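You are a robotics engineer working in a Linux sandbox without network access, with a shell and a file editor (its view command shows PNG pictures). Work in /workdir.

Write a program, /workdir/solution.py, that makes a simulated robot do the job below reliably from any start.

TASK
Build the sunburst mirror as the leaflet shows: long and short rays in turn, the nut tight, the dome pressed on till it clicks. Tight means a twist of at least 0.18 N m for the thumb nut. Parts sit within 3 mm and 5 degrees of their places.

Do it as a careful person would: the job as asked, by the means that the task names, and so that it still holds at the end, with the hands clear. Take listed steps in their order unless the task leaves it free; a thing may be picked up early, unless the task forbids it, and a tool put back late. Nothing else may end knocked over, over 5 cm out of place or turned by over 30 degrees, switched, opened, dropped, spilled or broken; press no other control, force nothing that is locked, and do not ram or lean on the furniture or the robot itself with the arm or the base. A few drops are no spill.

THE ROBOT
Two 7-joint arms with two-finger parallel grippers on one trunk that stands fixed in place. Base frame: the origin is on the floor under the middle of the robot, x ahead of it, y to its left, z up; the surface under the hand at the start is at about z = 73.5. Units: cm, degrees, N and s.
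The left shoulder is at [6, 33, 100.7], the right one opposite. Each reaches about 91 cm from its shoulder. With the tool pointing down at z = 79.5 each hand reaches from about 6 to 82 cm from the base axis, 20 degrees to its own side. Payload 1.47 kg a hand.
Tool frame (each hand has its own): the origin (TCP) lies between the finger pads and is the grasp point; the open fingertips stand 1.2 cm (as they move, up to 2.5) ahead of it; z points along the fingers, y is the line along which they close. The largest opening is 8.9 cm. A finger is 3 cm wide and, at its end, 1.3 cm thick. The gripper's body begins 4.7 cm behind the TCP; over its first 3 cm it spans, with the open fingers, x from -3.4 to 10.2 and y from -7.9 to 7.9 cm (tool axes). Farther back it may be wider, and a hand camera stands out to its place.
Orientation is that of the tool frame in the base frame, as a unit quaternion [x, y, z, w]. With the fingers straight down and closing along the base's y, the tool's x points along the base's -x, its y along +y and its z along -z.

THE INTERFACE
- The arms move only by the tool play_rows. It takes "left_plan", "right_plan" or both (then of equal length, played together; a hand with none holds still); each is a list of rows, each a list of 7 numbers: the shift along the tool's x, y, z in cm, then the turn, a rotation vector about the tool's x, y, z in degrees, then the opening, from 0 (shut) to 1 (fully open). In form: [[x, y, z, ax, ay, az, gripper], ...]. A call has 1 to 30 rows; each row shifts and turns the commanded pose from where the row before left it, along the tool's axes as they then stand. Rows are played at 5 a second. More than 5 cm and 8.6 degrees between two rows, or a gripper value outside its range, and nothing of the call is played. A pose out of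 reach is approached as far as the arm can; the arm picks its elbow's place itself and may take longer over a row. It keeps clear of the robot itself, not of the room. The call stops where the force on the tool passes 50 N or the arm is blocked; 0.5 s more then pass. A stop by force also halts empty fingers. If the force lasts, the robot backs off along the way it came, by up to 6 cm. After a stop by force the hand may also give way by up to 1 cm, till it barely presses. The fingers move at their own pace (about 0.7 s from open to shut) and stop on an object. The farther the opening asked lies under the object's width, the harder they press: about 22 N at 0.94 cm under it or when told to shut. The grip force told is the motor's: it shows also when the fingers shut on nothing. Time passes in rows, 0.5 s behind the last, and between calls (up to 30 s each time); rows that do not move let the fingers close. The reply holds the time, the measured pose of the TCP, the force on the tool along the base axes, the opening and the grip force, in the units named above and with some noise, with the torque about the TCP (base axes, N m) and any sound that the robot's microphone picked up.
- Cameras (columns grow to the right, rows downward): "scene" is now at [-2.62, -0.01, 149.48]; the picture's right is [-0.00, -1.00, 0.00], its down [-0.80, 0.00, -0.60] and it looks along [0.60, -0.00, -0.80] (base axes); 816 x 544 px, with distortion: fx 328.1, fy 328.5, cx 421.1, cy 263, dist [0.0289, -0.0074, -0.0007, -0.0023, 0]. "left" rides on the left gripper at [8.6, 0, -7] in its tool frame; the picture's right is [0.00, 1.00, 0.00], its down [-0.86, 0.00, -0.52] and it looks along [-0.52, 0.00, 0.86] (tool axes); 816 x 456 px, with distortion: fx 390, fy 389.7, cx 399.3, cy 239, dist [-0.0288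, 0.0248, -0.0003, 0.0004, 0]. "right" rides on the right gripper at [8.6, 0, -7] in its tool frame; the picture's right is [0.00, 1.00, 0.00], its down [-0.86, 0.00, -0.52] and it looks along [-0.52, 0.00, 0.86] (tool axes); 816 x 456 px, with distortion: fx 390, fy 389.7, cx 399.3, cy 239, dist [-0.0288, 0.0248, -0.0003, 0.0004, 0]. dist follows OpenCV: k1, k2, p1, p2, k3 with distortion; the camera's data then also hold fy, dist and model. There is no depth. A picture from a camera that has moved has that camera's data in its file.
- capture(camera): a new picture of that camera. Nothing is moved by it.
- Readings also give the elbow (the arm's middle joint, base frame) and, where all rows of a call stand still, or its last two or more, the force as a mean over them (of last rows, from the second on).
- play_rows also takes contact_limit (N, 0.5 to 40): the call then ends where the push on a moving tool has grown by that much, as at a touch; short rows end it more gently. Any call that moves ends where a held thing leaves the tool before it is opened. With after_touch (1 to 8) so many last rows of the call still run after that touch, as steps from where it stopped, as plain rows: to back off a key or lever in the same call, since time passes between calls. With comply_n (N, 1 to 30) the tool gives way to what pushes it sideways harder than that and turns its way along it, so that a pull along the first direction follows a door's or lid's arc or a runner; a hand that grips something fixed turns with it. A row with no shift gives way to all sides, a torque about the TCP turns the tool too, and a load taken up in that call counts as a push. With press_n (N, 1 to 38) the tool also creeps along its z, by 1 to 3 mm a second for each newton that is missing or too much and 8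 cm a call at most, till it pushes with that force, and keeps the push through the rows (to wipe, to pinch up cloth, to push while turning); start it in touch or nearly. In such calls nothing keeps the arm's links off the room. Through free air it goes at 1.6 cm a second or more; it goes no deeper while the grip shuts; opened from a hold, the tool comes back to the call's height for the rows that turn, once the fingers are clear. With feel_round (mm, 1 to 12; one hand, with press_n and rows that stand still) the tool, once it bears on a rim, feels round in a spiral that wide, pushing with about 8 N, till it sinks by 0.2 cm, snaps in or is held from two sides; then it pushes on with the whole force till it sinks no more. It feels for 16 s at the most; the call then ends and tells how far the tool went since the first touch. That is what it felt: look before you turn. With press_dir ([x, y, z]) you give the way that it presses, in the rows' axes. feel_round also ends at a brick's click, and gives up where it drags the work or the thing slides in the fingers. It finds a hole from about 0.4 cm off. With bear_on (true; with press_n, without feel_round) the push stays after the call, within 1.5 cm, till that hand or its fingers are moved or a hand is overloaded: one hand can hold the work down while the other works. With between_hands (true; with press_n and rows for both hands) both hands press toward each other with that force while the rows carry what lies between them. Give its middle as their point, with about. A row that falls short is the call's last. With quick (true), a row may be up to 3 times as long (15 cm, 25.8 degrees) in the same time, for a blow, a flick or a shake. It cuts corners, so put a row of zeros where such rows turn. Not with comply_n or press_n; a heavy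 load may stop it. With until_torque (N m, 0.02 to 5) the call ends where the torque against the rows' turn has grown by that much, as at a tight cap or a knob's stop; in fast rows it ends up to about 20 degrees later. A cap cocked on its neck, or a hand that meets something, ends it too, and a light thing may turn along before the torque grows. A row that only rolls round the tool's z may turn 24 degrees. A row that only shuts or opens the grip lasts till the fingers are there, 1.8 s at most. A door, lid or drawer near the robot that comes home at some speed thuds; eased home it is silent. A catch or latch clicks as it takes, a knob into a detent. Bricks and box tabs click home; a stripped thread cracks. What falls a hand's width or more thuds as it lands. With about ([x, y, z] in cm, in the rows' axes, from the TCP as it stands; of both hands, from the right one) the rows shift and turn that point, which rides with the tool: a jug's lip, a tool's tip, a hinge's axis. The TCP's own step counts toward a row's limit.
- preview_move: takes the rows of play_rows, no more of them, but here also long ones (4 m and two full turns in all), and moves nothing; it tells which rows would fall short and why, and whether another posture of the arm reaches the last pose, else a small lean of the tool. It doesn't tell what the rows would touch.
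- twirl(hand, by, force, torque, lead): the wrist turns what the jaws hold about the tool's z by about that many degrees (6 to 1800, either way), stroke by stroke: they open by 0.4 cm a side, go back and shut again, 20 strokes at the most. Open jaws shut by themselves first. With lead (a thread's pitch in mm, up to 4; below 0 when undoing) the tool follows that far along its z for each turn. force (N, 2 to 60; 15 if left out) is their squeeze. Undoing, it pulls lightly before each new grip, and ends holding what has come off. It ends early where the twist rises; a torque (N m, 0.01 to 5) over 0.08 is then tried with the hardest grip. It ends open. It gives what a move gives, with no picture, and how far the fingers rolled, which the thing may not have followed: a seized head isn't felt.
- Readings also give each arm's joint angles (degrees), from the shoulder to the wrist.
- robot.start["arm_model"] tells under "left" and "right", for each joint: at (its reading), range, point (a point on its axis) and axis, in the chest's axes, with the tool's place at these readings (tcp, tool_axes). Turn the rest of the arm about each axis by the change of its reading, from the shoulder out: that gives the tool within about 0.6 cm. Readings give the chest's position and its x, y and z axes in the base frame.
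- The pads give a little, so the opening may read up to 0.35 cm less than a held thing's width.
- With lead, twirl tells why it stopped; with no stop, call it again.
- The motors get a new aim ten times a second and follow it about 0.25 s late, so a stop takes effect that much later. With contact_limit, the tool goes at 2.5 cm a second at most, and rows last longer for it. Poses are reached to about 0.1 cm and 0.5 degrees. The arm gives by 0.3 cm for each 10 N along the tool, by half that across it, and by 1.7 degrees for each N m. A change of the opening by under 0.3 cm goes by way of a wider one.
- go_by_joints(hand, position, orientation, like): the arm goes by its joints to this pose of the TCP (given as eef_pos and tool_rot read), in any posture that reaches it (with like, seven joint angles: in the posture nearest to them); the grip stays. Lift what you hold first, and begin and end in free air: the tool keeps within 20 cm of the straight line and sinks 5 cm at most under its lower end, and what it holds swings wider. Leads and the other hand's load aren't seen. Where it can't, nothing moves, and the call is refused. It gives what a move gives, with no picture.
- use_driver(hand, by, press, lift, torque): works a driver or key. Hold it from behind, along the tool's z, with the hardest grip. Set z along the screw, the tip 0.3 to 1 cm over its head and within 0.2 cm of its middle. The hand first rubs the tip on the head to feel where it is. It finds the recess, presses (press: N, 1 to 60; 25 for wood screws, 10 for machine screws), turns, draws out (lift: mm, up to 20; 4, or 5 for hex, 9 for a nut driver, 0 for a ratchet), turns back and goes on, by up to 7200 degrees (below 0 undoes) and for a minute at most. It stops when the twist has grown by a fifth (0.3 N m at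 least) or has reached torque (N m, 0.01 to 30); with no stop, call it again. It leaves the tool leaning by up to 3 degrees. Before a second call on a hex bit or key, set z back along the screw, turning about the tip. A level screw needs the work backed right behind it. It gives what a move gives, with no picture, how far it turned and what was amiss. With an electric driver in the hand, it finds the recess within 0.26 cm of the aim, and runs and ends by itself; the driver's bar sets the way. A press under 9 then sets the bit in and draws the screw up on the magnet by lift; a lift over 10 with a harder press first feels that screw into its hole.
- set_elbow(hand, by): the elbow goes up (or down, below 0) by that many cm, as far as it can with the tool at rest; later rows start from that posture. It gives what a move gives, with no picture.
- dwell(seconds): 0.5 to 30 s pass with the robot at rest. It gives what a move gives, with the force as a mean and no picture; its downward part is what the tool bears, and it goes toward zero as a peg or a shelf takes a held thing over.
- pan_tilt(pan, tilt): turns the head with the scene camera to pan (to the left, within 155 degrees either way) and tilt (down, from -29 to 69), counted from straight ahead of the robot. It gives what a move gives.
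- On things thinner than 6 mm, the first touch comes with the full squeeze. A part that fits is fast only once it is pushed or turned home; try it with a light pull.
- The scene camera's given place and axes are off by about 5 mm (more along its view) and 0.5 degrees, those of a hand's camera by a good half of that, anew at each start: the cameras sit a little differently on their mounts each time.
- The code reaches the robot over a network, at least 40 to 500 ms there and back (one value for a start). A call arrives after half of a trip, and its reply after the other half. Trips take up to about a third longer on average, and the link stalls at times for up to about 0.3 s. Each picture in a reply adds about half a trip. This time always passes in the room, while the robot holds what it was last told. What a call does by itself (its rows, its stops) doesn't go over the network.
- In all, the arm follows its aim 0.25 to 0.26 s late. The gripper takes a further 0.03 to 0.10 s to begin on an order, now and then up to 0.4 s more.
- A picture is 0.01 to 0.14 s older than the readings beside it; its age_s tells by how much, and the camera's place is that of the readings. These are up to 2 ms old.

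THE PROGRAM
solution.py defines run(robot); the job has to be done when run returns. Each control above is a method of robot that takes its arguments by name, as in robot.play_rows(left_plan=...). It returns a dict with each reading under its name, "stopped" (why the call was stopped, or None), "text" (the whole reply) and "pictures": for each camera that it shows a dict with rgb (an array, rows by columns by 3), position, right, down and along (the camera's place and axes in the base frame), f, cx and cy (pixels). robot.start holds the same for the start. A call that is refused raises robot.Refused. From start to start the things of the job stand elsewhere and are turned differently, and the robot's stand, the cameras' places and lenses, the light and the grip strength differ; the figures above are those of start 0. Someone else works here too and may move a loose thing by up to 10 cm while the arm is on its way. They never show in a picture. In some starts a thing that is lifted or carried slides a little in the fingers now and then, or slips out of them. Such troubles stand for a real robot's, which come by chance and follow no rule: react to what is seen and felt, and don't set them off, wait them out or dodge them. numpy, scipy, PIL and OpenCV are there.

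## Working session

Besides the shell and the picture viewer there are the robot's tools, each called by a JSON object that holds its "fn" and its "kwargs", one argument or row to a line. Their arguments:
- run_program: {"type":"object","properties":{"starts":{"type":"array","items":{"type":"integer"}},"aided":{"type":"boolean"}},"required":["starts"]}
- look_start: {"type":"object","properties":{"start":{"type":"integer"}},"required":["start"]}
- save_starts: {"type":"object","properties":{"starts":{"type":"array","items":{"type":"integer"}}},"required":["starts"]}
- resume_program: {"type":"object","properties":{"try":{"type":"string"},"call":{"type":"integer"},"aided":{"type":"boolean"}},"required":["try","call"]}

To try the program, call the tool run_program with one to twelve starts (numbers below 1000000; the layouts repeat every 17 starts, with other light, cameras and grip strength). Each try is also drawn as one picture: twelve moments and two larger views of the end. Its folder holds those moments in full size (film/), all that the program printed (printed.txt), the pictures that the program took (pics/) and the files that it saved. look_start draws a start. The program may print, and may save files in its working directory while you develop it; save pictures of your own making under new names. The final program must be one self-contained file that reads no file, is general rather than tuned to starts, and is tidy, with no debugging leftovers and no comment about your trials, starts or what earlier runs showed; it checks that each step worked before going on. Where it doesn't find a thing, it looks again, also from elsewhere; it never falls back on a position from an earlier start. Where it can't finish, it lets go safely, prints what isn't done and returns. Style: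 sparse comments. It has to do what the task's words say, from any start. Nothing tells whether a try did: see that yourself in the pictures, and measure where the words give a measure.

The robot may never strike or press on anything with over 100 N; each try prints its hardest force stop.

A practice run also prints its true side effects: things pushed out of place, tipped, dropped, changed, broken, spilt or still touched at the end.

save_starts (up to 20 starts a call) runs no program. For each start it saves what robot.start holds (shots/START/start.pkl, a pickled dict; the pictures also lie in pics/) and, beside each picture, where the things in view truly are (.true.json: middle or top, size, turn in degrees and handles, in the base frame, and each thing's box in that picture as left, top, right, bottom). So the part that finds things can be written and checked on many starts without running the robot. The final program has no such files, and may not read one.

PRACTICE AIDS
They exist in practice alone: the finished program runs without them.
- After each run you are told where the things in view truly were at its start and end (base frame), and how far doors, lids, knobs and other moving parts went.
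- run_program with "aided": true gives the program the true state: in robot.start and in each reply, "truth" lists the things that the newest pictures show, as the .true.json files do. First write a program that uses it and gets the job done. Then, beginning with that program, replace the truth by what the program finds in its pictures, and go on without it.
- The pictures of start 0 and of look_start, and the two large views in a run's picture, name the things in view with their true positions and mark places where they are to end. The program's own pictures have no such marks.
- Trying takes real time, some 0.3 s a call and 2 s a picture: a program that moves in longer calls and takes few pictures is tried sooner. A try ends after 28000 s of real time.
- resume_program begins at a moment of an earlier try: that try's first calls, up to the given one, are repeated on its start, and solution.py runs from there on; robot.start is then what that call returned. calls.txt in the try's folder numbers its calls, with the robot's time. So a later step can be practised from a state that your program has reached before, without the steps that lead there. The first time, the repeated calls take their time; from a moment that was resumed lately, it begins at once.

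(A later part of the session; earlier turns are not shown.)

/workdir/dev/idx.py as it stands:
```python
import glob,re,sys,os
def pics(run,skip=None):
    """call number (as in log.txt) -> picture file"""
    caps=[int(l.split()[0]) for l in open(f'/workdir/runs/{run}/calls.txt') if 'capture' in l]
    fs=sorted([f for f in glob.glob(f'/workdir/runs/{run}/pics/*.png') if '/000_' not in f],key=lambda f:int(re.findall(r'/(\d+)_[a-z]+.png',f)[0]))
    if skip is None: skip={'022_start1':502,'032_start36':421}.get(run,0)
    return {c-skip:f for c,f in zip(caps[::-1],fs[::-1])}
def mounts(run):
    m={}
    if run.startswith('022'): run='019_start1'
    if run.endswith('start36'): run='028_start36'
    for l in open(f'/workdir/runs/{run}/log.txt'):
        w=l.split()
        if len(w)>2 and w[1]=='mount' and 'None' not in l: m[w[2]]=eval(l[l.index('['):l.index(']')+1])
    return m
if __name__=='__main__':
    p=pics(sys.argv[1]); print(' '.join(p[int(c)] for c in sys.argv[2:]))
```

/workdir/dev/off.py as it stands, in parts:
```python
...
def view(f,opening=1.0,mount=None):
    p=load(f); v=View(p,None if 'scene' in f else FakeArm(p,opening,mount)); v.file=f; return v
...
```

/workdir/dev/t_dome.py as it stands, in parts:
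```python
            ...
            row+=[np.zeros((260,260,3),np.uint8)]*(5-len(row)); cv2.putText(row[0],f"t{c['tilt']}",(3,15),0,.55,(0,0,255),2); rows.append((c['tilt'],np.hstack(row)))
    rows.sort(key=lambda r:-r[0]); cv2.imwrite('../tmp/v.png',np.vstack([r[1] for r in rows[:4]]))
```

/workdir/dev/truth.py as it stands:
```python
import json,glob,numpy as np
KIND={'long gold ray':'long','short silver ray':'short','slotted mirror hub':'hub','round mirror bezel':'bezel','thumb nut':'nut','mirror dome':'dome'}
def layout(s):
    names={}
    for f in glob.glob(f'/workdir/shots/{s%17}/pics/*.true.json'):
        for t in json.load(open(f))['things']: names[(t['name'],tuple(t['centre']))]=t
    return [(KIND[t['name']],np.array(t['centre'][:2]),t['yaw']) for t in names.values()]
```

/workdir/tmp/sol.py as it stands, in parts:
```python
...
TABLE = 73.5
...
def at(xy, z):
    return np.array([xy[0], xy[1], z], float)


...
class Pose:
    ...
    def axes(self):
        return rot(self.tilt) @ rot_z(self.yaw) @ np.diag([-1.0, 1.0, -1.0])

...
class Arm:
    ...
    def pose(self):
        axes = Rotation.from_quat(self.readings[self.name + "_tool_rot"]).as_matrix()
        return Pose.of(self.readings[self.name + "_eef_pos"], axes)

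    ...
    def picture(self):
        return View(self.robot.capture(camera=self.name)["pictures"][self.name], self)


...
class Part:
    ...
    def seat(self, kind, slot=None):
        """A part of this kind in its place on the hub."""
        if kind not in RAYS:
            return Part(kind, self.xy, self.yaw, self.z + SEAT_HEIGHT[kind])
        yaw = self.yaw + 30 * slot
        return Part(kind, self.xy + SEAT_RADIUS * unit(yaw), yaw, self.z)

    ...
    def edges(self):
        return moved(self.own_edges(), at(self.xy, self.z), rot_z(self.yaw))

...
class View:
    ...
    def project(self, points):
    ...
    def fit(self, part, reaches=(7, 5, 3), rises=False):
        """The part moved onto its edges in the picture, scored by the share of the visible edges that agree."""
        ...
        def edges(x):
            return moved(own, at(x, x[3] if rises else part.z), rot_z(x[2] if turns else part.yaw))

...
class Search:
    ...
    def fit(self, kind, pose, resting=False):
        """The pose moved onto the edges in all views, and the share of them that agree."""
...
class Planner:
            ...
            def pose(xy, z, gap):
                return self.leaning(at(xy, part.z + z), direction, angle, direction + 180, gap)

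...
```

View /workdir/tmp/v.png

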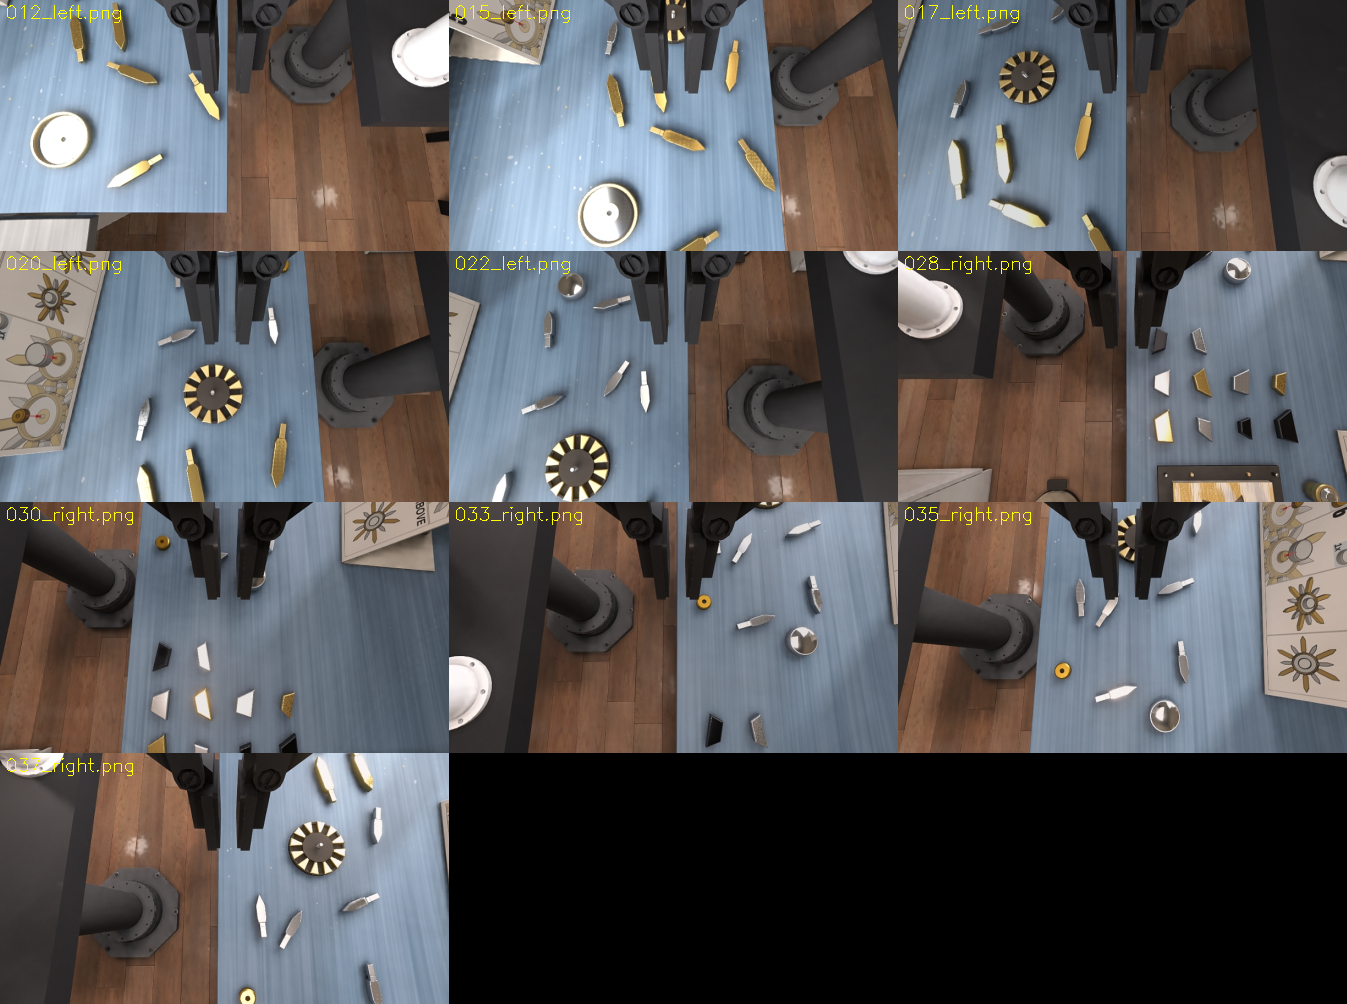

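```bash
cd /workdir/dev; cat > t_check.py <<'EOF'
from off import *
import idx, re, sol
sol.note=lambda *a,**k:None
def last_check(run,f=None):
    P=idx.pics(run); f=f or P[max(P)]
    v=view(f,6.25); v.arm.calibrated=5
    xy=(v.pose.p+v.pose.axes@(2.5,0,7))[:2]
    m=Part('hub',xy,slots={s:('long','short')[s%2] for s in range(12)},stack=['bezel','nut','dome'])
    best=max((v.fit(replace(m,yaw=y),(10,6,4,3)) for y in range(0,60,3)),key=lambda p:p.score)
    p=v.fit(best.seat('dome'),(10,6,4,3))
    print(run,f.split('/')[-1],'hub',np.round(best.xy,1),round(best.score,2),'dome',round(p.score,2),np.round(p.xy-best.xy,2))
    return v,best,p
if __name__=='__main__':
    ims=[]
    for run,f in (('038_start126','757_right'),('038_start133','899_right'),('038_start126','997_left'),('038_start127',None)):
        v,h,p=last_check(run,f and f'../runs/{run}/pics/{f}.png')
        im=v.picture['rgb'][...,::-1].copy()
        for part,c in ((h.seat('dome'),(0,255,0)),(p,(0,0,255))):
            for u in v.project(part.edges()[:,:3]): cv2.circle(im,tuple(np.round(u).astype(int)),1,c,-1)
        u=v.project(at(h.xy,TABLE+3)).astype(int); ims.append(cv2.resize(cv2.getRectSubPix(im,(400,300),(float(u[0]),float(u[1]))),None,fx=1.5,fy=1.5))
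    cv2.imwrite('../tmp/v.png',np.vstack([np.hstack(ims[:2]),np.hstack(ims[2:])]))
    for d in sorted(glob.glob('../runs/03[078]_*')): last_check(d.split('/')[-1])
EOF
python3 t_check.py
```

```text
038_start126 757_right.png hub [41.2 15.3] 0.63 dome 0.66 [0.06 0.11]
038_start133 899_right.png hub [39.  10.8] 0.75 dome 0.59 [-0.03  0.14]
038_start126 997_left.png hub [ 50.3 -12.9] 0.57 dome 0.48 [ 0.05 -0.19]
038_start127 662_right.png hub [43.8  3.9] 0.79 dome 0.46 [-0.04  0.08]
030_start102 726_right.png hub [49.6  5.4] 0.75 dome 0.45 [0.01 0.06]
030_start103 655_right.png hub [54.2  3.3] 0.9 dome 0.61 [-0.  0.]
030_start104 718_right.png hub [49.2  7.1] 0.58 dome 0.7 [0.17 0.1 ]
030_start105 777_right.png hub [54.6  3.9] 0.63 dome 0.64 [0.12 0.  ]
030_start106 875_right.png hub [57.1  0.5] 0.58 dome 0.45 [-0.07 -0.03]
030_start107 654_right.png hub [46.7  5. ] 0.56 dome 0.54 [ 0.17 -0.06]
030_start108 629_right.png hub [55.6  0.6] 0.64 dome 0.52 [0.1  0.01]
030_start109 822_right.png hub [41.7 15.9] 0.79 dome 0.38 [-0.14 -0.05]
030_start110 663_right.png hub [45.2  3.5] 0.71 dome 0.75 [ 0.12 -0.03]
030_start111 807_right.png hub [54.7  3. ] 0.6 dome 0.64 [0.   0.01]
030_start112 894_right.png hub [52.9  0.7] 0.72 dome 0.54 [0.1  0.02]
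030_start113 706_left.png hub [42.5  8.3] 0.57 dome 0.59 [ 0.07 -0.05]
037_start114 621_right.png hub [50.7 10.3] 0.79 dome 0.54 [-0.01  0.09]
037_start115 755_right.png hub [53.7  3. ] 0.81 dome 0.48 [0.09 0.  ]
037_start116 769_right.png hub [40.5 10.5] 0.74 dome 0.57 [ 0.04 -0.05]
037_start117 662_right.png hub [56.2  1.5] 0.62 dome 0.62 [0.09 0.1 ]
037_start118 708_right.png hub [50.2  6.9] 0.69 dome 0.61 [-0.    0.02]
037_start119 675_right.png hub [49.5  6.1] 0.83 dome 0.57 [ 0.09 -0.  ]
037_start120 662_right.png hub [53.4  2.9] 0.87 dome 0.52 [0.07 0.01]
037_start121 651_right.png hub [50.5  1.1] 0.82 dome 0.5 [0.04 0.06]
037_start122 746_right.png hub [54.3  3.3] 0.78 dome 0.52 [0.08 0.05]
037_start123 1047_right.png hub [57.5  0.6] 0.48 dome 0.64 [0.06 0.11]
037_start124 695_right.png hub [46.7  4.9] 0.62 dome 0.41 [-0.01  0.02]
037_start125 724_right.png hub [55.7 -0.2] 0.46 dome 0.61 [ 0.09 -0.06]
038_start126 997_left.png hub [ 50.3 -12.9] 0.57 dome 0.48 [ 0.05 -0.19]
038_start127 662_right.png hub [43.8  3.9] 0.79 dome 0.46 [-0.04  0.08]
038_start128 825_right.png hub [54.2  3.1] 0.5 dome 0.54 [0.16 0.08]
038_start129 698_right.png hub [52.6  2.2] 0.72 dome 0.62 [ 0.16 -0.08]
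038_start130 725_left.png hub [42.5  6.9] 0.84 dome 0.5 [-0.05  0.01]
038_start131 641_right.png hub [50.7  9.7] 0.87 dome 0.46 [-0.03  0.06]
038_start132 848_right.png hub [54.4  4. ] 0.63 dome 0.48 [0.11 0.06]
038_start133 1017_left.png hub [51.3 -6.9] 0.68 dome 0.7 [-0.12  0.1 ]
038_start134 663_right.png hub [56.1  1.8] 0.77 dome 0.61 [-0.04  0.03]
038_start135 808_right.png hub [49.7  6.8] 0.85 dome 0.62 [0.01 0.03]
038_start140 799_right.png hub [57.4 -0.2] 0.8 dome 0.41 [0.06 0.03]
038_start141 736_right.png hub [45.9  4.7] 0.51 dome 0.57 [ 0.36 -0.23]
```

View /workdir/tmp/v.png

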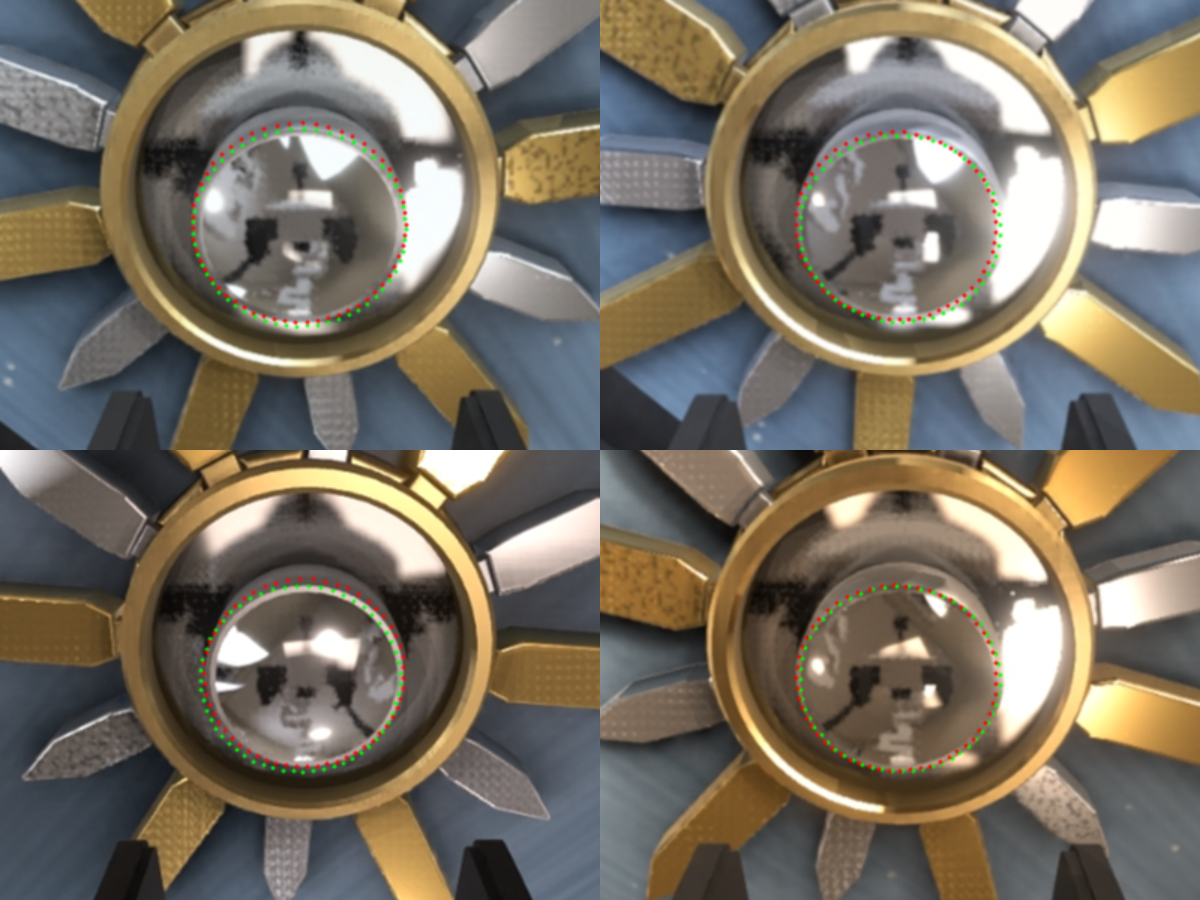

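```bash
cd /workdir/dev; cat src/g_job.py
```

```text
# ---------------------------------------------------------------- the job

SURVEY = ((46, 48), (65, 35), (46, 22), (63, 9), (48, -4))
TIGHT = 0.27                      # N m


class Builder(Planner):
    def __init__(self, robot):
        self.robot, self.readings = robot, dict(robot.start)
        super().__init__([Arm(robot, name, self.readings) for name in ("left", "right")])
        self.surveys = 0
        self.rays_checked = self.snug = self.tight = self.clicked = False

    def travel(self, arm, goal):
        arm.go(*self.way(arm, goal))

    def park(self, arm):
        if length(arm.aim.p - arm.park.p) > 1:
            arm.move(arm.aim.height(max(HIGH, arm.aim.p[2])), arm.park)
            arm.unwind(arm.park)

    def use(self, arm):
        """Makes an arm ready for work, with the other one out of its way."""
        self.park(self.other(arm))
        if abs(arm.joints[2]) > 40 or self.readings[arm.name + "_elbow"][2] < 108:
            self.park(arm)
        self.current = arm
        return arm

    def survey(self):
        """Looks over the whole table, each time from other places."""
        for arm in self.arms:
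            self.park(arm)
            arm.set_gap(1.0)
        self.readings.update(self.robot.pan_tilt(pan=0, tilt=50))
        views = [View(self.robot.capture(camera="scene")["pictures"]["scene"])]
        shift = ((0, 0), (-6, 6), (2, -5))[self.surveys % 3]
        self.surveys += 1
        for arm in self.arms:
            yaw = -90 * arm.side
            for x, y in np.add(SURVEY, shift):
                arm.move(Pose([x, y * arm.side, HIGH + 1], yaw, lean(yaw, -20)))
                views.append(arm.picture())
            self.park(arm)
        self.scene = Scene(self.scene.hub_model)
        self.scene.observe(*views)
        note("survey", [(p.kind, round(p.score, 2)) for p in self.scene.parts if p.score < 1.5], len(self.scene.parts))

    def look(self, arm, pose):
        if pose is None:
            raise Trouble("no place to look from")
        self.travel(arm, pose)
        view = arm.picture()
        if arm.grip:
            self.gauge(arm, view)
            view.cover(view.open, arm.grip.part_at(arm.pose), 0, 0.5)
        self.scene.observe(view)
        return view

    def sight(self, arm, part, pose, height=7.0):
        """Looks at a part from close by, and from farther up if it doesn't show. It must be where it was thought to be."""
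        if part.fallen:
            self.travel(arm, pose.raised(5))
            return part
        for extra in (0, 3, 9):
            view = self.look(arm, self.viewpoint(arm, pose, max(arm.gap, arm.opening), height + extra))
            seen = self.scene.nearest(part, 15 if NEEDED[part.kind] == 1 else 2)
            if seen and seen.view is view:
                turned = wrap(seen.yaw - part.yaw, 360 if part.kind in RAYS or part.slots else 30)
                if length(seen.xy - part.xy) > 2 or (abs(turned) > 12 and (part.kind in RAYS or 0 < len(part.slots) < 12)):
                    raise Trouble(f"the {part.kind} has been moved")
                seen.yaw = part.yaw + turned * (part.kind in RAYS or part.kind == "hub")
                note("sight", seen, truth=seen)
                return seen
        self.scene.forget(seen)
        raise Trouble(f"the {part.kind} is not where it was")

    def calibrate(self, arm):
        """Finds how the hand's camera really sits, from views of the hub on all sides."""
        hub, poses, views = self.hub, self.check_poses(arm), []
        self.failures += [(arm.name, pose) for pose in poses]
        self.use(arm).set_gap(4.0)
        for pose in poses:
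            self.travel(arm, pose)
            views.append(arm.picture())
        mount = calibrate(views, hub)
        note("mount", arm.name, mount, len(views))
        self.scene.forget(hub)
        if mount is None:
            raise Trouble("the views of the hub don't agree")
        arm.mount, arm.calibrated = mount, len(views)
        del self.failures[-len(poses):]
        for view in {part.view for part in self.scene.parts if part.view and part.view.arm is arm} | set(views):
            view.remount(mount)
        self.scene.parts = [replace(part.view.fit(part, (7, 4, 3)), score=part.score) if part.view and part.view.arm is arm
                            else part for part in self.scene.parts]
        self.scene.observe(views[-1])

    # ---- taking and putting down

    def holds(self, arm, view=None):
        """Whether the load is in the fingers. Of the bezel, which is held from inside, only a picture tells."""
        if arm.grip.kind != "bezel":
            return abs(arm.opening - arm.grip.opening) < 0.4
        bezel = arm.grip.part_at(arm.pose)
        washer = (view or arm.picture()).fit(replace(bezel, kind="washer", z=bezel.z + 0.2), (12, 8, 5, 3))
        note("washer", washer, washer.xy - bezel.xy, truth=bezel)
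        return washer.score > 0.45 and length(washer.xy - bezel.xy) < 0.7

    def check_hold(self, arm, view=None):
        if not self.holds(arm, view):
            raise Trouble(f"the {arm.grip.kind} is not in the fingers")

    def pick(self, grip, part):
        arm, hold = self.use(grip.arm), HOLD[part.kind]
        pose = grip.pose_for(part)
        self.failures.append((arm.name, pose))
        arm.set_gap(max(hold.wide, 4.0))
        part = self.sight(arm, part, pose, 7.0 if arm.calibrated else 10.0)
        pose = grip.pose_for(part)
        gap = self.approach_gap(part, pose)
        if gap is None:
            raise Trouble(f"no room for the fingers round the {part.kind}")
        arm.gap = gap
        arm.settle(pose.raised(2.6))
        if part.kind == "bezel":
            arm.lower(pose.p[2] - 0.4)
        else:
            arm.lower(pose.p[2], 4.0, 0.3)
        if arm.pose.p[2] > pose.p[2] + 0.4:
            self.scene.forget(part)
            raise Trouble(f"the fingers met something above the {part.kind}")
        arm.set_gap(hold.asked)
        note("grasp", arm.name, part, grip.turn, gap, arm.opening, arm.pose.p - pose.p)
        if not (1.2 if part.fallen and part.kind in RAYS else hold.held - 0.2) < arm.opening < hold.held + 0.4:
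            arm.set_gap(gap)
            self.scene.forget(part)
            raise Trouble(f"the fingers missed the {part.kind}")
        ahead = 0 if part.kind == "bezel" else (part.xy - arm.pose.p[:2]) @ arm.pose.axes[:2, 0]
        grip.offset = np.array([ahead, 0, arm.pose.p[2] - part.z])
        arm.grip, grip.opening = grip, arm.opening
        self.scene.forget(part)
        arm.rise(CARRY + 0.2)
        self.check_hold(arm)
        self.failures.pop()

    def gauge(self, arm, view):
        """Sees whether the load is still there, and whether it has slid along the fingers."""
        self.check_hold(arm, view)
        grip, along = arm.grip, unit(arm.pose.yaw)
        if grip.kind in ("bezel", "hub") or grip.fallen:
            return
        expected = grip.part_at(arm.pose)
        fits = [view.fit(replace(expected, xy=expected.xy + shift * along)) for shift in (0, -0.45, 0.45, -0.9, 0.9)]
        best = max(fits, key=lambda part: part.score)
        shift = (best.xy - expected.xy) @ along
        note("gauge", fits[0], (fits[0].xy - expected.xy) @ rot_z(arm.pose.yaw)[:2, :2], "best", best.score, shift, truth=expected)
        if abs(shift) > 0.35 and best.score > max(0.6, fits[0].score + 0.15 * (best is not fits[0]) - 0.01):
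            grip.offset = grip.offset - (shift, 0, 0)
            note("SLID")

    def release(self, arm, lift=0.0):
        if lift:
            arm.rise(lift)
        arm.set_gap(HOLD[arm.grip.kind].narrow)
        arm.grip = None

    def put(self, arm, spot):
        """Sets the load down on the table."""
        grip = arm.grip
        pose = grip.pose_for(spot)
        self.failures.append((arm.name, pose))
        self.look(arm, self.viewpoint(arm, pose, arm.opening, 5.0))
        if self.crowding(spot, None, 1.0):
            raise Trouble("the place is taken")
        arm.settle(pose.raised(CARRY))
        arm.lower(pose.p[2] - 0.15, step=0.3)
        self.release(arm, 0.4 * (spot.kind == "bezel"))
        arm.rise(4)
        self.failures.pop()
        if grip.fallen:
            return self.look_round(arm, spot.xy, spot.kind)
        if spot.kind == "hub":
            self.scene.set_hub(spot)
        else:
            self.scene.parts.append(spot)
        self.sight(arm, spot, pose)

    def roll_over(self, part):
        """Turns a part that lies on its side or its back, from hand to hand."""
        along = 0 if part.kind not in RAYS else 1.4 if part.roll % 2 else 0.8
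        grip = next((grip for _, grip in self.grips(part, (along,)) if self.handover(grip, part)), None)
        if grip is None:
            return self.set_aside([part], self.scene.hub_model.xy, shared=True)
        self.pick(grip, part)
        plan, gap = self.handover(grip, part), max(HOLD[part.kind].wide, 3.6)
        if plan is None:
            raise Trouble(f"no room to pass the {part.kind} over")
        taking, give, take = plan
        giver, taker = grip.arm, taking.arm
        self.failures.append((giver.name, give))
        self.travel(giver, give)
        giver.settle(give)
        self.check_hold(giver)
        taker.set_gap(gap)
        try:
            self.travel(taker, take.backed(6))
            taker.settle(take.backed(3))
            taker.go(taker.aim.backed(-3), step=0.3, contact_limit=4)
            taker.set_gap(0)
            note("handover", giver.name, giver.pose.p - give.p, taker.pose.p - take.p, giver.opening, taker.opening, self.readings[taker.name + "_ft_force"], giver.joints, taker.joints)
            if not 1.2 < taker.opening < HOLD[part.kind].held + 0.4:
                raise Trouble(f"the other hand missed the {part.kind}")
            taking.opening = taker.opening
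            giver.grip, taker.grip, self.current = None, taking, taker
        finally:
            empty = self.other(self.current)
            empty.set_gap(gap)
            empty.move(empty.aim.backed(6), step=1.0)
            self.park(empty)
        self.failures.pop()
        self.put_away(taker)

    def put_away(self, arm):
        grip, place = arm.grip, (arm.pose.p[:2], self.scene.hub_model.xy)
        spot = (grip.fallen and self.parking(grip, *place, shared=True)) or self.parking(grip, *place)
        if spot is None:
            raise Trouble(f"no place for the {grip.kind}")
        self.put(arm, spot)

    def set_aside(self, parts, site, shared=False):
        """Carries one of these parts to a free place, or drags one to where it can be taken, or makes room for that."""
        neighbours = [other for part in parts for other in self.crowding(part, part, 7.0)]
        for group in (parts, neighbours):
            for part in group:
                for _, grip in (self.grips(part) or self.grips(part, ALONGS.get(part.kind)))[:4]:
                    spot = self.parking(grip, part.xy, site, part, shared and group is parts)
                    if spot:
                        self.pick(grip, part)
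                        return self.put(grip.arm, spot)
            if any(self.drag(part) for part in group):
                return None
        raise Trouble("the parts in question can't be moved")

    def drag(self, part):
        """Slides a part over the table into the open; returns whether there was a way to."""
        plan = self.dragging(part)
        if plan is None:
            return False
        catch, shift = plan
        arm = self.use(catch.arm)
        self.failures.append((arm.name, catch.pose))
        arm.set_gap(max(catch.gap, 4.0))
        seen = self.sight(arm, part, catch.pose)
        pose = catch.pose.shifted(at(seen.xy - part.xy, 0))
        note("drag", seen, length(pose.tilt), catch.gap, catch.asked, shift)
        arm.gap = catch.gap
        arm.settle(pose.raised(2.5))
        arm.lower(pose.p[2] - 0.3 * (catch.gap == 0), 4.0, 0.3)
        if arm.pose.p[2] > pose.p[2] + 0.4:
            raise Trouble(f"the fingers met something above the {part.kind}")
        arm.set_gap(catch.asked)
        pressing = {} if catch.gap else {"press_n": 5, "press_dir": (-UP @ pose.axes).tolist()}
        arm.move(arm.aim.shifted(at(shift, 0)), step=0.5, **pressing or {"contact_limit": 12})
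        note("dragged", arm.pose.p - pose.p, arm.opening, self.readings["stopped"], truth=replace(seen, xy=seen.xy + shift))
        arm.aim = arm.pose
        arm.set_gap(catch.gap)
        arm.go(arm.aim.shifted(at(-0.3 * shift / length(shift) * (catch.gap == catch.asked), 0.2)), arm.aim.raised(4), step=2.0)
        seen.xy = seen.xy + (arm.pose.p - pose.p)[:2] * (catch.gap > 0)
        if seen.fallen:
            self.scene.forget(seen)
        self.look_round(arm, seen.xy, seen.kind if seen.fallen else None)
        return True

    def views_round(self, arm, xy, twists):
        arm.set_gap(1.0)
        for twist in twists[::-1] if arm.twist_now() > 0 else twists:
            yaw = arm.azimuth(xy) + 180 + twist
            spots = (Pose(at(xy + 1.5 * unit(yaw) - back * unit(arm.azimuth(xy)), TABLE + 17), yaw) for back in (0, 5, 10))
            spot = next((spot for spot in spots if self.allows(arm, spot, arm.gap)), None)
            try:
                if spot:
                    self.travel(arm, spot)
                    yield arm.picture()
            except Trouble:
                self.park(arm)

    def look_round(self, arm, xy, lost=None):
        """Looks at a place and its surroundings from all sides."""
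        views = list(self.views_round(arm, xy, (-120, -60, 0, 60, 120)))
        self.scene.examine(views, xy, lost)

    def seek(self):
        """Looks for what is missing: all over the table, then closely at the hub and at every small thing."""
        self.survey()
        hub = self.hub
        for xy in [hub.xy] + sorted(self.scene.small_things(), key=lambda xy: length(xy - hub.xy))[:5]:
            if not self.scene.missing() or self.to_calibrate():
                return
            self.look_round(self.use(min(self.arms, key=lambda arm: length(xy - arm.shoulder[:2]))), xy)
        if self.scene.missing():
            raise Trouble("not found: " + ", ".join(self.scene.missing()))

    # ---- the leaflet's steps

    def move_hub(self, site):
        hub = self.hub
        blockers = self.crowding(replace(hub, xy=site), hub)
        if blockers:
            return self.set_aside(blockers, site)
        for _, grip in self.grips(hub):
            spot = replace(hub, xy=site)
            pose = grip.pose_for(spot)
            if self.allows(grip.arm, pose, HOLD["hub"].wide, [hub]) and self.viewpoint(grip.arm, pose, 4.0):
                self.pick(grip, hub)
                return self.put(grip.arm, spot)
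        if not self.drag(hub):
            raise Trouble("the hub can't be moved")

    def bring(self, arm, yaw, height):
        """Carries the load over the hub and sees where the hub is now."""
        hub = self.hub
< truncated lines 326-338 >
...2):
            seat = self.bring(arm, grip.pose_for(self.hub.seat(kind, slot)).yaw, 5.5).seat(kind, slot)
            if self.crowding(seat, None, 0.3):
                raise Trouble("something lies in the way of the slot")
            pose = grip.pose_for(seat)
            self.travel(arm, pose.raised(CARRY))
            arm.settle(pose.raised(1.15))
            sunk = arm.sink(pose.p[2], 0.17)
            note("insert", slot, (arm.pose.p - pose.p) @ rot_z(seat.yaw), truth=seat)
            self.check_hold(arm)
            if sunk:
                break
        self.release(arm)
        arm.rise(3)
        self.check_seat(arm, kind, slot)
        self.failures.pop()

    def check_seat(self, arm, kind, slot):
        """Counts a ray as put in only if its tang feels flush with the hub and it is seen in its slot."""
        hub = self.hub
        tang = Pose(at(hub.xy + 4.2 * unit(hub.yaw + 30 * slot), TABLE + 1.4 + tip_ahead(0)), arm.aim.yaw)
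        arm.gap = 0
        arm.go(tang.raised(1.5))
        flush = arm.sink(tang.p[2], 0.2)
        note("touch", arm.pose.p[2] - tang.p[2])
        arm.gap = 4.0
        self.scene.set_hub(replace(hub, slots={**hub.slots, slot: kind}))
        try:
            hub = self.sight(arm, self.hub, Pose(at(hub.xy, TABLE + 2.8), tang.yaw), 9)
            seat = hub.seat(kind, slot)
            ray = hub.view.fit(seat)
            note("seat", ray, (ray.xy - seat.xy) @ rot_z(seat.yaw)[:2, :2], ray.yaw - seat.yaw, truth=ray)
            if not flush or ray.score < 0.4 or length(ray.xy - seat.xy) > 0.35 or abs(ray.yaw - seat.yaw) > 4:
                raise Trouble("the ray is not in its slot")
        except Trouble:
            del self.scene.hub_model.slots[slot]
            raise

    def check_rays(self):
        """Looks over all twelve slots once more before the bezel covers them."""
        arm, hub = self.use(self.current), self.hub
        views = list(self.views_round(arm, hub.xy, (-90, 0, 90)))
        for slot, kind in list(hub.slots.items()):
            seat = hub.seat(kind, slot)
            fits = [view.fit(seat) for view in views if view.shows(seat.edges()[:, :3]).mean() > 0.6]
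            note("audit", slot, np.array([[ray.score, length(ray.xy - seat.xy)] for ray in fits]))
            if fits and not any(ray.score > 0.35 and length(ray.xy - seat.xy) < 0.5 for ray in fits):
                del hub.slots[slot]
        self.rays_checked = len(hub.slots) == 12
        if not self.rays_checked:
            raise Trouble("a ray is out of its slot")

    def take_for_stud(self, kind):
        """Picks up the part; returns the hand that holds it, or nothing if the part had to be moved first."""
        part, hub = self.scene.of_kind(kind)[0], self.hub
        grip = next((grip for _, grip in self.grips(part) if self.stud_yaw(grip.arm, kind) is not None), None)
        if grip is None:
            return self.set_aside([part], hub.xy)
        self.pick(grip, part)
        return grip.arm

    def stud_yaw(self, arm, kind):
        hub = self.hub
        for twist in (100, 70, 40, 0) if kind == "nut" else (0, 30, -30, 60, -60, 90, -90):
            pose = Pose(at(hub.xy, TABLE + 4.5), arm.azimuth(hub.xy) + 180 + twist)
            if self.allows(arm, pose, HOLD[kind].wide, [hub], spare=1.0) and self.viewpoint(arm, pose, HOLD[kind].wide, 4):
                return pose.yaw
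        return None

    def over_stud(self, arm, kind):
        """Brings the load just over the stud; returns the pose that would hold it in its place."""
        yaw = self.stud_yaw(arm, kind)
        if yaw is None:
            raise Trouble("the hand can't get at the stud")
        seat = replace(self.bring(arm, yaw, 6.5).seat(kind), yaw=yaw - arm.grip.turn)
        pose = arm.grip.pose_for(seat)
        arm.settle(pose.raised(TABLE + CARRY - seat.z))
        return pose

    def check_stud(self, arm, kind, height):
        """Counts a part as put on only if it is seen in the middle of the hub."""
        hub = self.hub
        self.scene.set_hub(replace(hub, stack=hub.stack + [kind]))
        try:
            hub = self.sight(arm, self.hub, Pose(at(hub.xy, TABLE + 4), arm.aim.yaw))
            part = hub.view.fit(replace(hub.seat(kind), z=TABLE + height), (10, 6, 4, 3))
            note("stacked", part, part.xy - hub.xy, "z", hub.view.fit(part, rises=True).z - TABLE, truth=part)
            if part.score < 0.4 or length(part.xy - hub.xy) > 0.3:
                raise Trouble(f"the {kind} is not on the stud")
        except Trouble:
            self.scene.hub_model.stack.pop()
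            raise

    def onto_stud(self, arm, kind, above, slack):
        for _ in range(3):
            pose = self.over_stud(arm, kind)
            sunk = arm.sink(pose.p[2] + above, slack)
            note("stud", arm.pose.p - pose.p, truth=self.hub.seat(kind))
            if sunk:
                return pose
        raise Trouble(f"the {kind} doesn't go onto the stud")

    def add_bezel(self):
        arm = self.take_for_stud("bezel")
        if arm:
            self.onto_stud(arm, "bezel", 0.0, 0.45)
            self.release(arm, 0.4)
            arm.rise(3)
            self.check_stud(arm, "bezel", SEAT_HEIGHT["bezel"])

    def stroke(self, arm, start, angle, pace, **options):
        """Grips the nut, turns it, lets go and turns back; returns the angle at which a twist stopped it, if one did."""
        stopped = arm.play([[0] * 7] * 2 + [[0, 0, 0, 0, 0, pace, 0]] * int(angle / pace), **options)
        turned = wrap(start.yaw - arm.pose.yaw - 90) + 90
        note("stroke", stopped and stopped[:17], arm.pose.p, turned, self.readings[arm.name + "_torque"], arm.opening, truth=self.hub.seat("nut"))
        arm.set_gap(HOLD["nut"].wide)
        count = int(abs(turned) / 20) + 1
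        arm.play([[0, 0, arm.pose.p[2] - start.p[2], 0, 0, 0, arm.gap]] + [[0, 0, 0, 0, 0, -turned / count, arm.gap]] * count)
        arm.aim = arm.pose
        arm.settle(Pose(at(arm.pose.p, start.p[2]), start.yaw))
        return turned if "torque" in (stopped or "") else None

    def add_nut(self):
        arm = self.take_for_stud("nut")
        if arm:
            seated = self.onto_stud(arm, "nut", 0.72, 0.11).p[2]
            arm.lower(seated + 0.1, 4.0, 0.15)
            note("thread", arm.pose.p[2] - seated, self.readings[arm.name + "_ft_force"])
            if arm.pose.p[2] < seated + 0.35:
                arm.grip.fallen = True
                arm.rise(3)
                raise Trouble("the nut slides down the stud: it may be upside down")
            arm.grip = None
            self.stroke(arm, arm.pose, self.swing(arm, arm.aim), 20, press_n=8)
            arm.rise(3)
            self.check_stud(arm, "nut", 2.45)

    def over_nut(self):
        """Brings a hand to look at the nut; returns it and the pose that has the nut between its fingers."""
        arms = [arm for arm in self.arms if self.stud_yaw(arm, "nut") is not None]
        if not arms:
            raise Trouble("no hand gets at the nut")
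        arm = self.use(self.current if self.current in arms else arms[0])
        arm.set_gap(HOLD["nut"].wide)
        pose = Pose(at(self.hub.xy, NUT_GRIP), self.stud_yaw(arm, "nut"))
        return arm, Pose(at(self.sight(arm, self.hub, pose).xy, NUT_GRIP), pose.yaw)

    def spin_nut(self):
        """Runs the nut down until it bears on the bezel."""
        arm, pose = self.over_nut()
        arm.settle(pose.raised(2))
        angle = self.swing(arm, pose)
        if arm.lower(NUT_GRIP) or angle < 60:
            raise Trouble("the fingers don't get round the nut")
        for _ in range(3200 // angle):
            if self.stroke(arm, pose, angle, 20, press_n=8, until_torque=0.12) is not None:
                break
        arm.rise(3)
        self.snug = True

    def tighten(self):
        """The last turn, with the other hand holding the work still."""
        arm, _ = self.over_nut()
        helper = self.other(arm)
        plan = self.pinning(arm, helper)
        if plan is None:
            raise Trouble("the other hand finds no hold on the work")
        outside, pin, pose = plan
        self.failures.append((helper.name, pin))
        arm.go(pose.raised(2))
        arm.settle(pose.raised(2))
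        helper.set_gap(0)
        stops = 0
        try:
            self.travel(helper, outside)
            helper.settle(pin.raised(1.5))
            if not helper.lower(pin.p[2] - 0.6):
                raise Trouble("the other hand found nothing to hold")
            if arm.lower(NUT_GRIP):
                raise Trouble("the fingers don't get round the nut")
            for _ in range(7):
                helper.play([[0] * 7] * 2, press_n=10, bear_on=True, press_dir=(-UP @ pin.axes).tolist())
                note("pin", helper.pose.p - pin.p, self.readings[helper.name + "_ft_force"], helper.joints, truth=self.hub)
                turned = self.stroke(arm, pose, 75, 3, until_torque=TIGHT)
                stops = 0 if turned is None else stops + 1
                if stops > 1 and turned < 15:
                    self.tight = True
                    break
        finally:
            note("helper", self.readings["text"][:250] if not self.tight else "", helper.pose.p - pin.p, helper.joints, pin.p, pin.yaw, pin.tilt)
            arm.set_gap(HOLD["nut"].wide)
            arm.move(arm.aim.raised(3))
            helper.aim = helper.pose
            helper.move(helper.aim.raised(2), outside)
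            self.park(helper)
        if not self.tight:
            self.snug = stops > 0
            raise Trouble("the nut doesn't come tight")
        self.failures.pop()

    def push(self, arm, **options):
        arm.play([[0] * 7] * 3, **options)
        arm.aim = arm.pose
        note("dome", arm.sounds, arm.pose.p[2] - TABLE, self.readings["stopped"])

    def add_dome(self):
        arm = self.take_for_stud("dome")
        if arm:
            pose = self.over_stud(arm, "dome")
            arm.sounds = ""
            arm.lower(pose.p[2] - 0.1, step=0.15)
            note("stud", arm.pose.p - pose.p, truth=self.hub.seat("dome"))
            self.check_hold(arm)
            for force in (12, 16, 20):
                self.push(arm, press_n=force, **{} if arm.heard_click else {"feel_round": 4})
                if arm.heard_click:
                    break
            self.clicked = arm.heard_click
            self.release(arm)
            arm.rise(3)
            self.check_stud(arm, "dome", SEAT_HEIGHT["dome"])

    def press_dome(self):
        """Presses the dome home from above."""
        arm, hub = self.use(self.current), self.hub
        arm.set_gap(4.0)
        top = TABLE + SEAT_HEIGHT["dome"] + HEIGHT["dome"] + tip_ahead(0)
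        pose = Pose(at(hub.xy, top), self.stud_yaw(arm, "dome"))
        pose = Pose(at(self.sight(arm, hub, pose).xy, top), pose.yaw)
        arm.gap = 0
        arm.settle(pose.raised(2))
        arm.lower(top - 0.3)
        self.push(arm, press_n=30)
        self.clicked = arm.heard_click or abs(arm.pose.p[2] - top) < 0.2
        arm.rise(3)
        if not self.clicked:
            self.hub.stack.pop()
            raise Trouble("the dome doesn't click")

    # ---- the whole

    def step(self):
        """Does the next thing that is due."""
        if self.to_calibrate():
            return self.calibrate(self.to_calibrate())
        fallen = max((part for part in self.scene.parts if part.fallen), key=lambda part: part.z, default=None)
        if fallen:
            return self.set_aside([fallen], self.scene.hub_model.xy, True) if fallen.propped else self.roll_over(fallen)
        if self.scene.missing():
            return self.seek()
        hub = self.hub
        site = None if hub.slots else self.site()
        wedged = [] if hub.slots else [part for part in self.crowding(hub, hub, 16.0) if not self.grips(part)]
        if site is not None:
            self.move_hub(site)
        elif wedged:
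            self.set_aside(wedged, hub.xy)
        elif len(hub.slots) < 12:
            self.add_ray("long" if list(hub.slots.values()).count("long") < 6 else "short")
        elif not self.rays_checked:
            self.check_rays()
        elif "bezel" not in hub.stack:
            self.add_bezel()
        elif "nut" not in hub.stack:
            self.add_nut()
        elif not self.snug:
            self.spin_nut()
        elif not self.tight:
            self.tighten()
        elif "dome" not in hub.stack:
            self.add_dome()
        else:
            self.press_dome()

    def recover(self, arm):
        """Puts down what the hand still holds, or else frees the fingers and looks round where it is."""
        if arm.grip and self.holds(arm):
            return self.put_away(arm)
        lost, xy = arm.grip and arm.grip.kind, arm.pose.p[:2]
        arm.grip = None
        if arm.opening > arm.gap + 0.6:
            arm.lower(TABLE + 3, step=0.5)
            arm.set_gap(arm.opening + 1.2)
        arm.move(arm.aim.height(max(arm.aim.p[2], TABLE + 9)))
        self.look_round(arm, xy, lost)

    def withdraw(self, arm):
        """Lowers any load until it rests, lets go and leaves the table."""
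        try:
            if arm.grip:
                arm.lower(TABLE + arm.grip.offset[2] - 0.2, step=0.5)
                self.release(arm)
            self.park(arm)
        except Trouble as trouble:
            print(trouble)

    def lift_off(self):
        for arm in self.arms:
            away = np.array([-4, 0, HIGH + 2 - arm.aim.p[2]])
            arm.follow([arm.aim.shifted(share * away) for share in np.linspace(0, 1, 3 + int(length(away) / 3))[1:]])
            arm.unwind(arm.park)

    def undone(self):
        """The steps that are still to do."""
        built = [piece.kind for piece in self.scene.hub_model.pieces()]
        steps = [f"{kind} ray" if kind in RAYS else kind for kind, count in NEEDED.items() for _ in range(count - built.count(kind))]
        return steps + ["tightening the nut"] * (not self.tight) + ["the dome's click"] * (not self.clicked)

    def build(self):
        self.lift_off()
        fewest, setbacks, tries, troubled = np.inf, 0, 0, False
        while self.undone() and setbacks < 8 and tries < 25:
            try:
                if self.current and (troubled or self.current.grip):
                    troubled = False
                    self.recover(self.current)
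                self.step()
            except Exception as trouble:
                note("TROUBLE", repr(trouble), self.readings["clock"], around(self.current))
                note(dump(self) or "")
                print(trouble)
                setbacks, troubled = setbacks + 1, True
            tries += 1
            if len(self.undone()) < fewest:
                fewest, setbacks, tries = len(self.undone()), 0, 0
        for arm in self.arms:
            self.withdraw(arm)
        if self.undone():
            print("Not done:", ", ".join(self.undone()))


def run(robot):
    Builder(robot).build()
```

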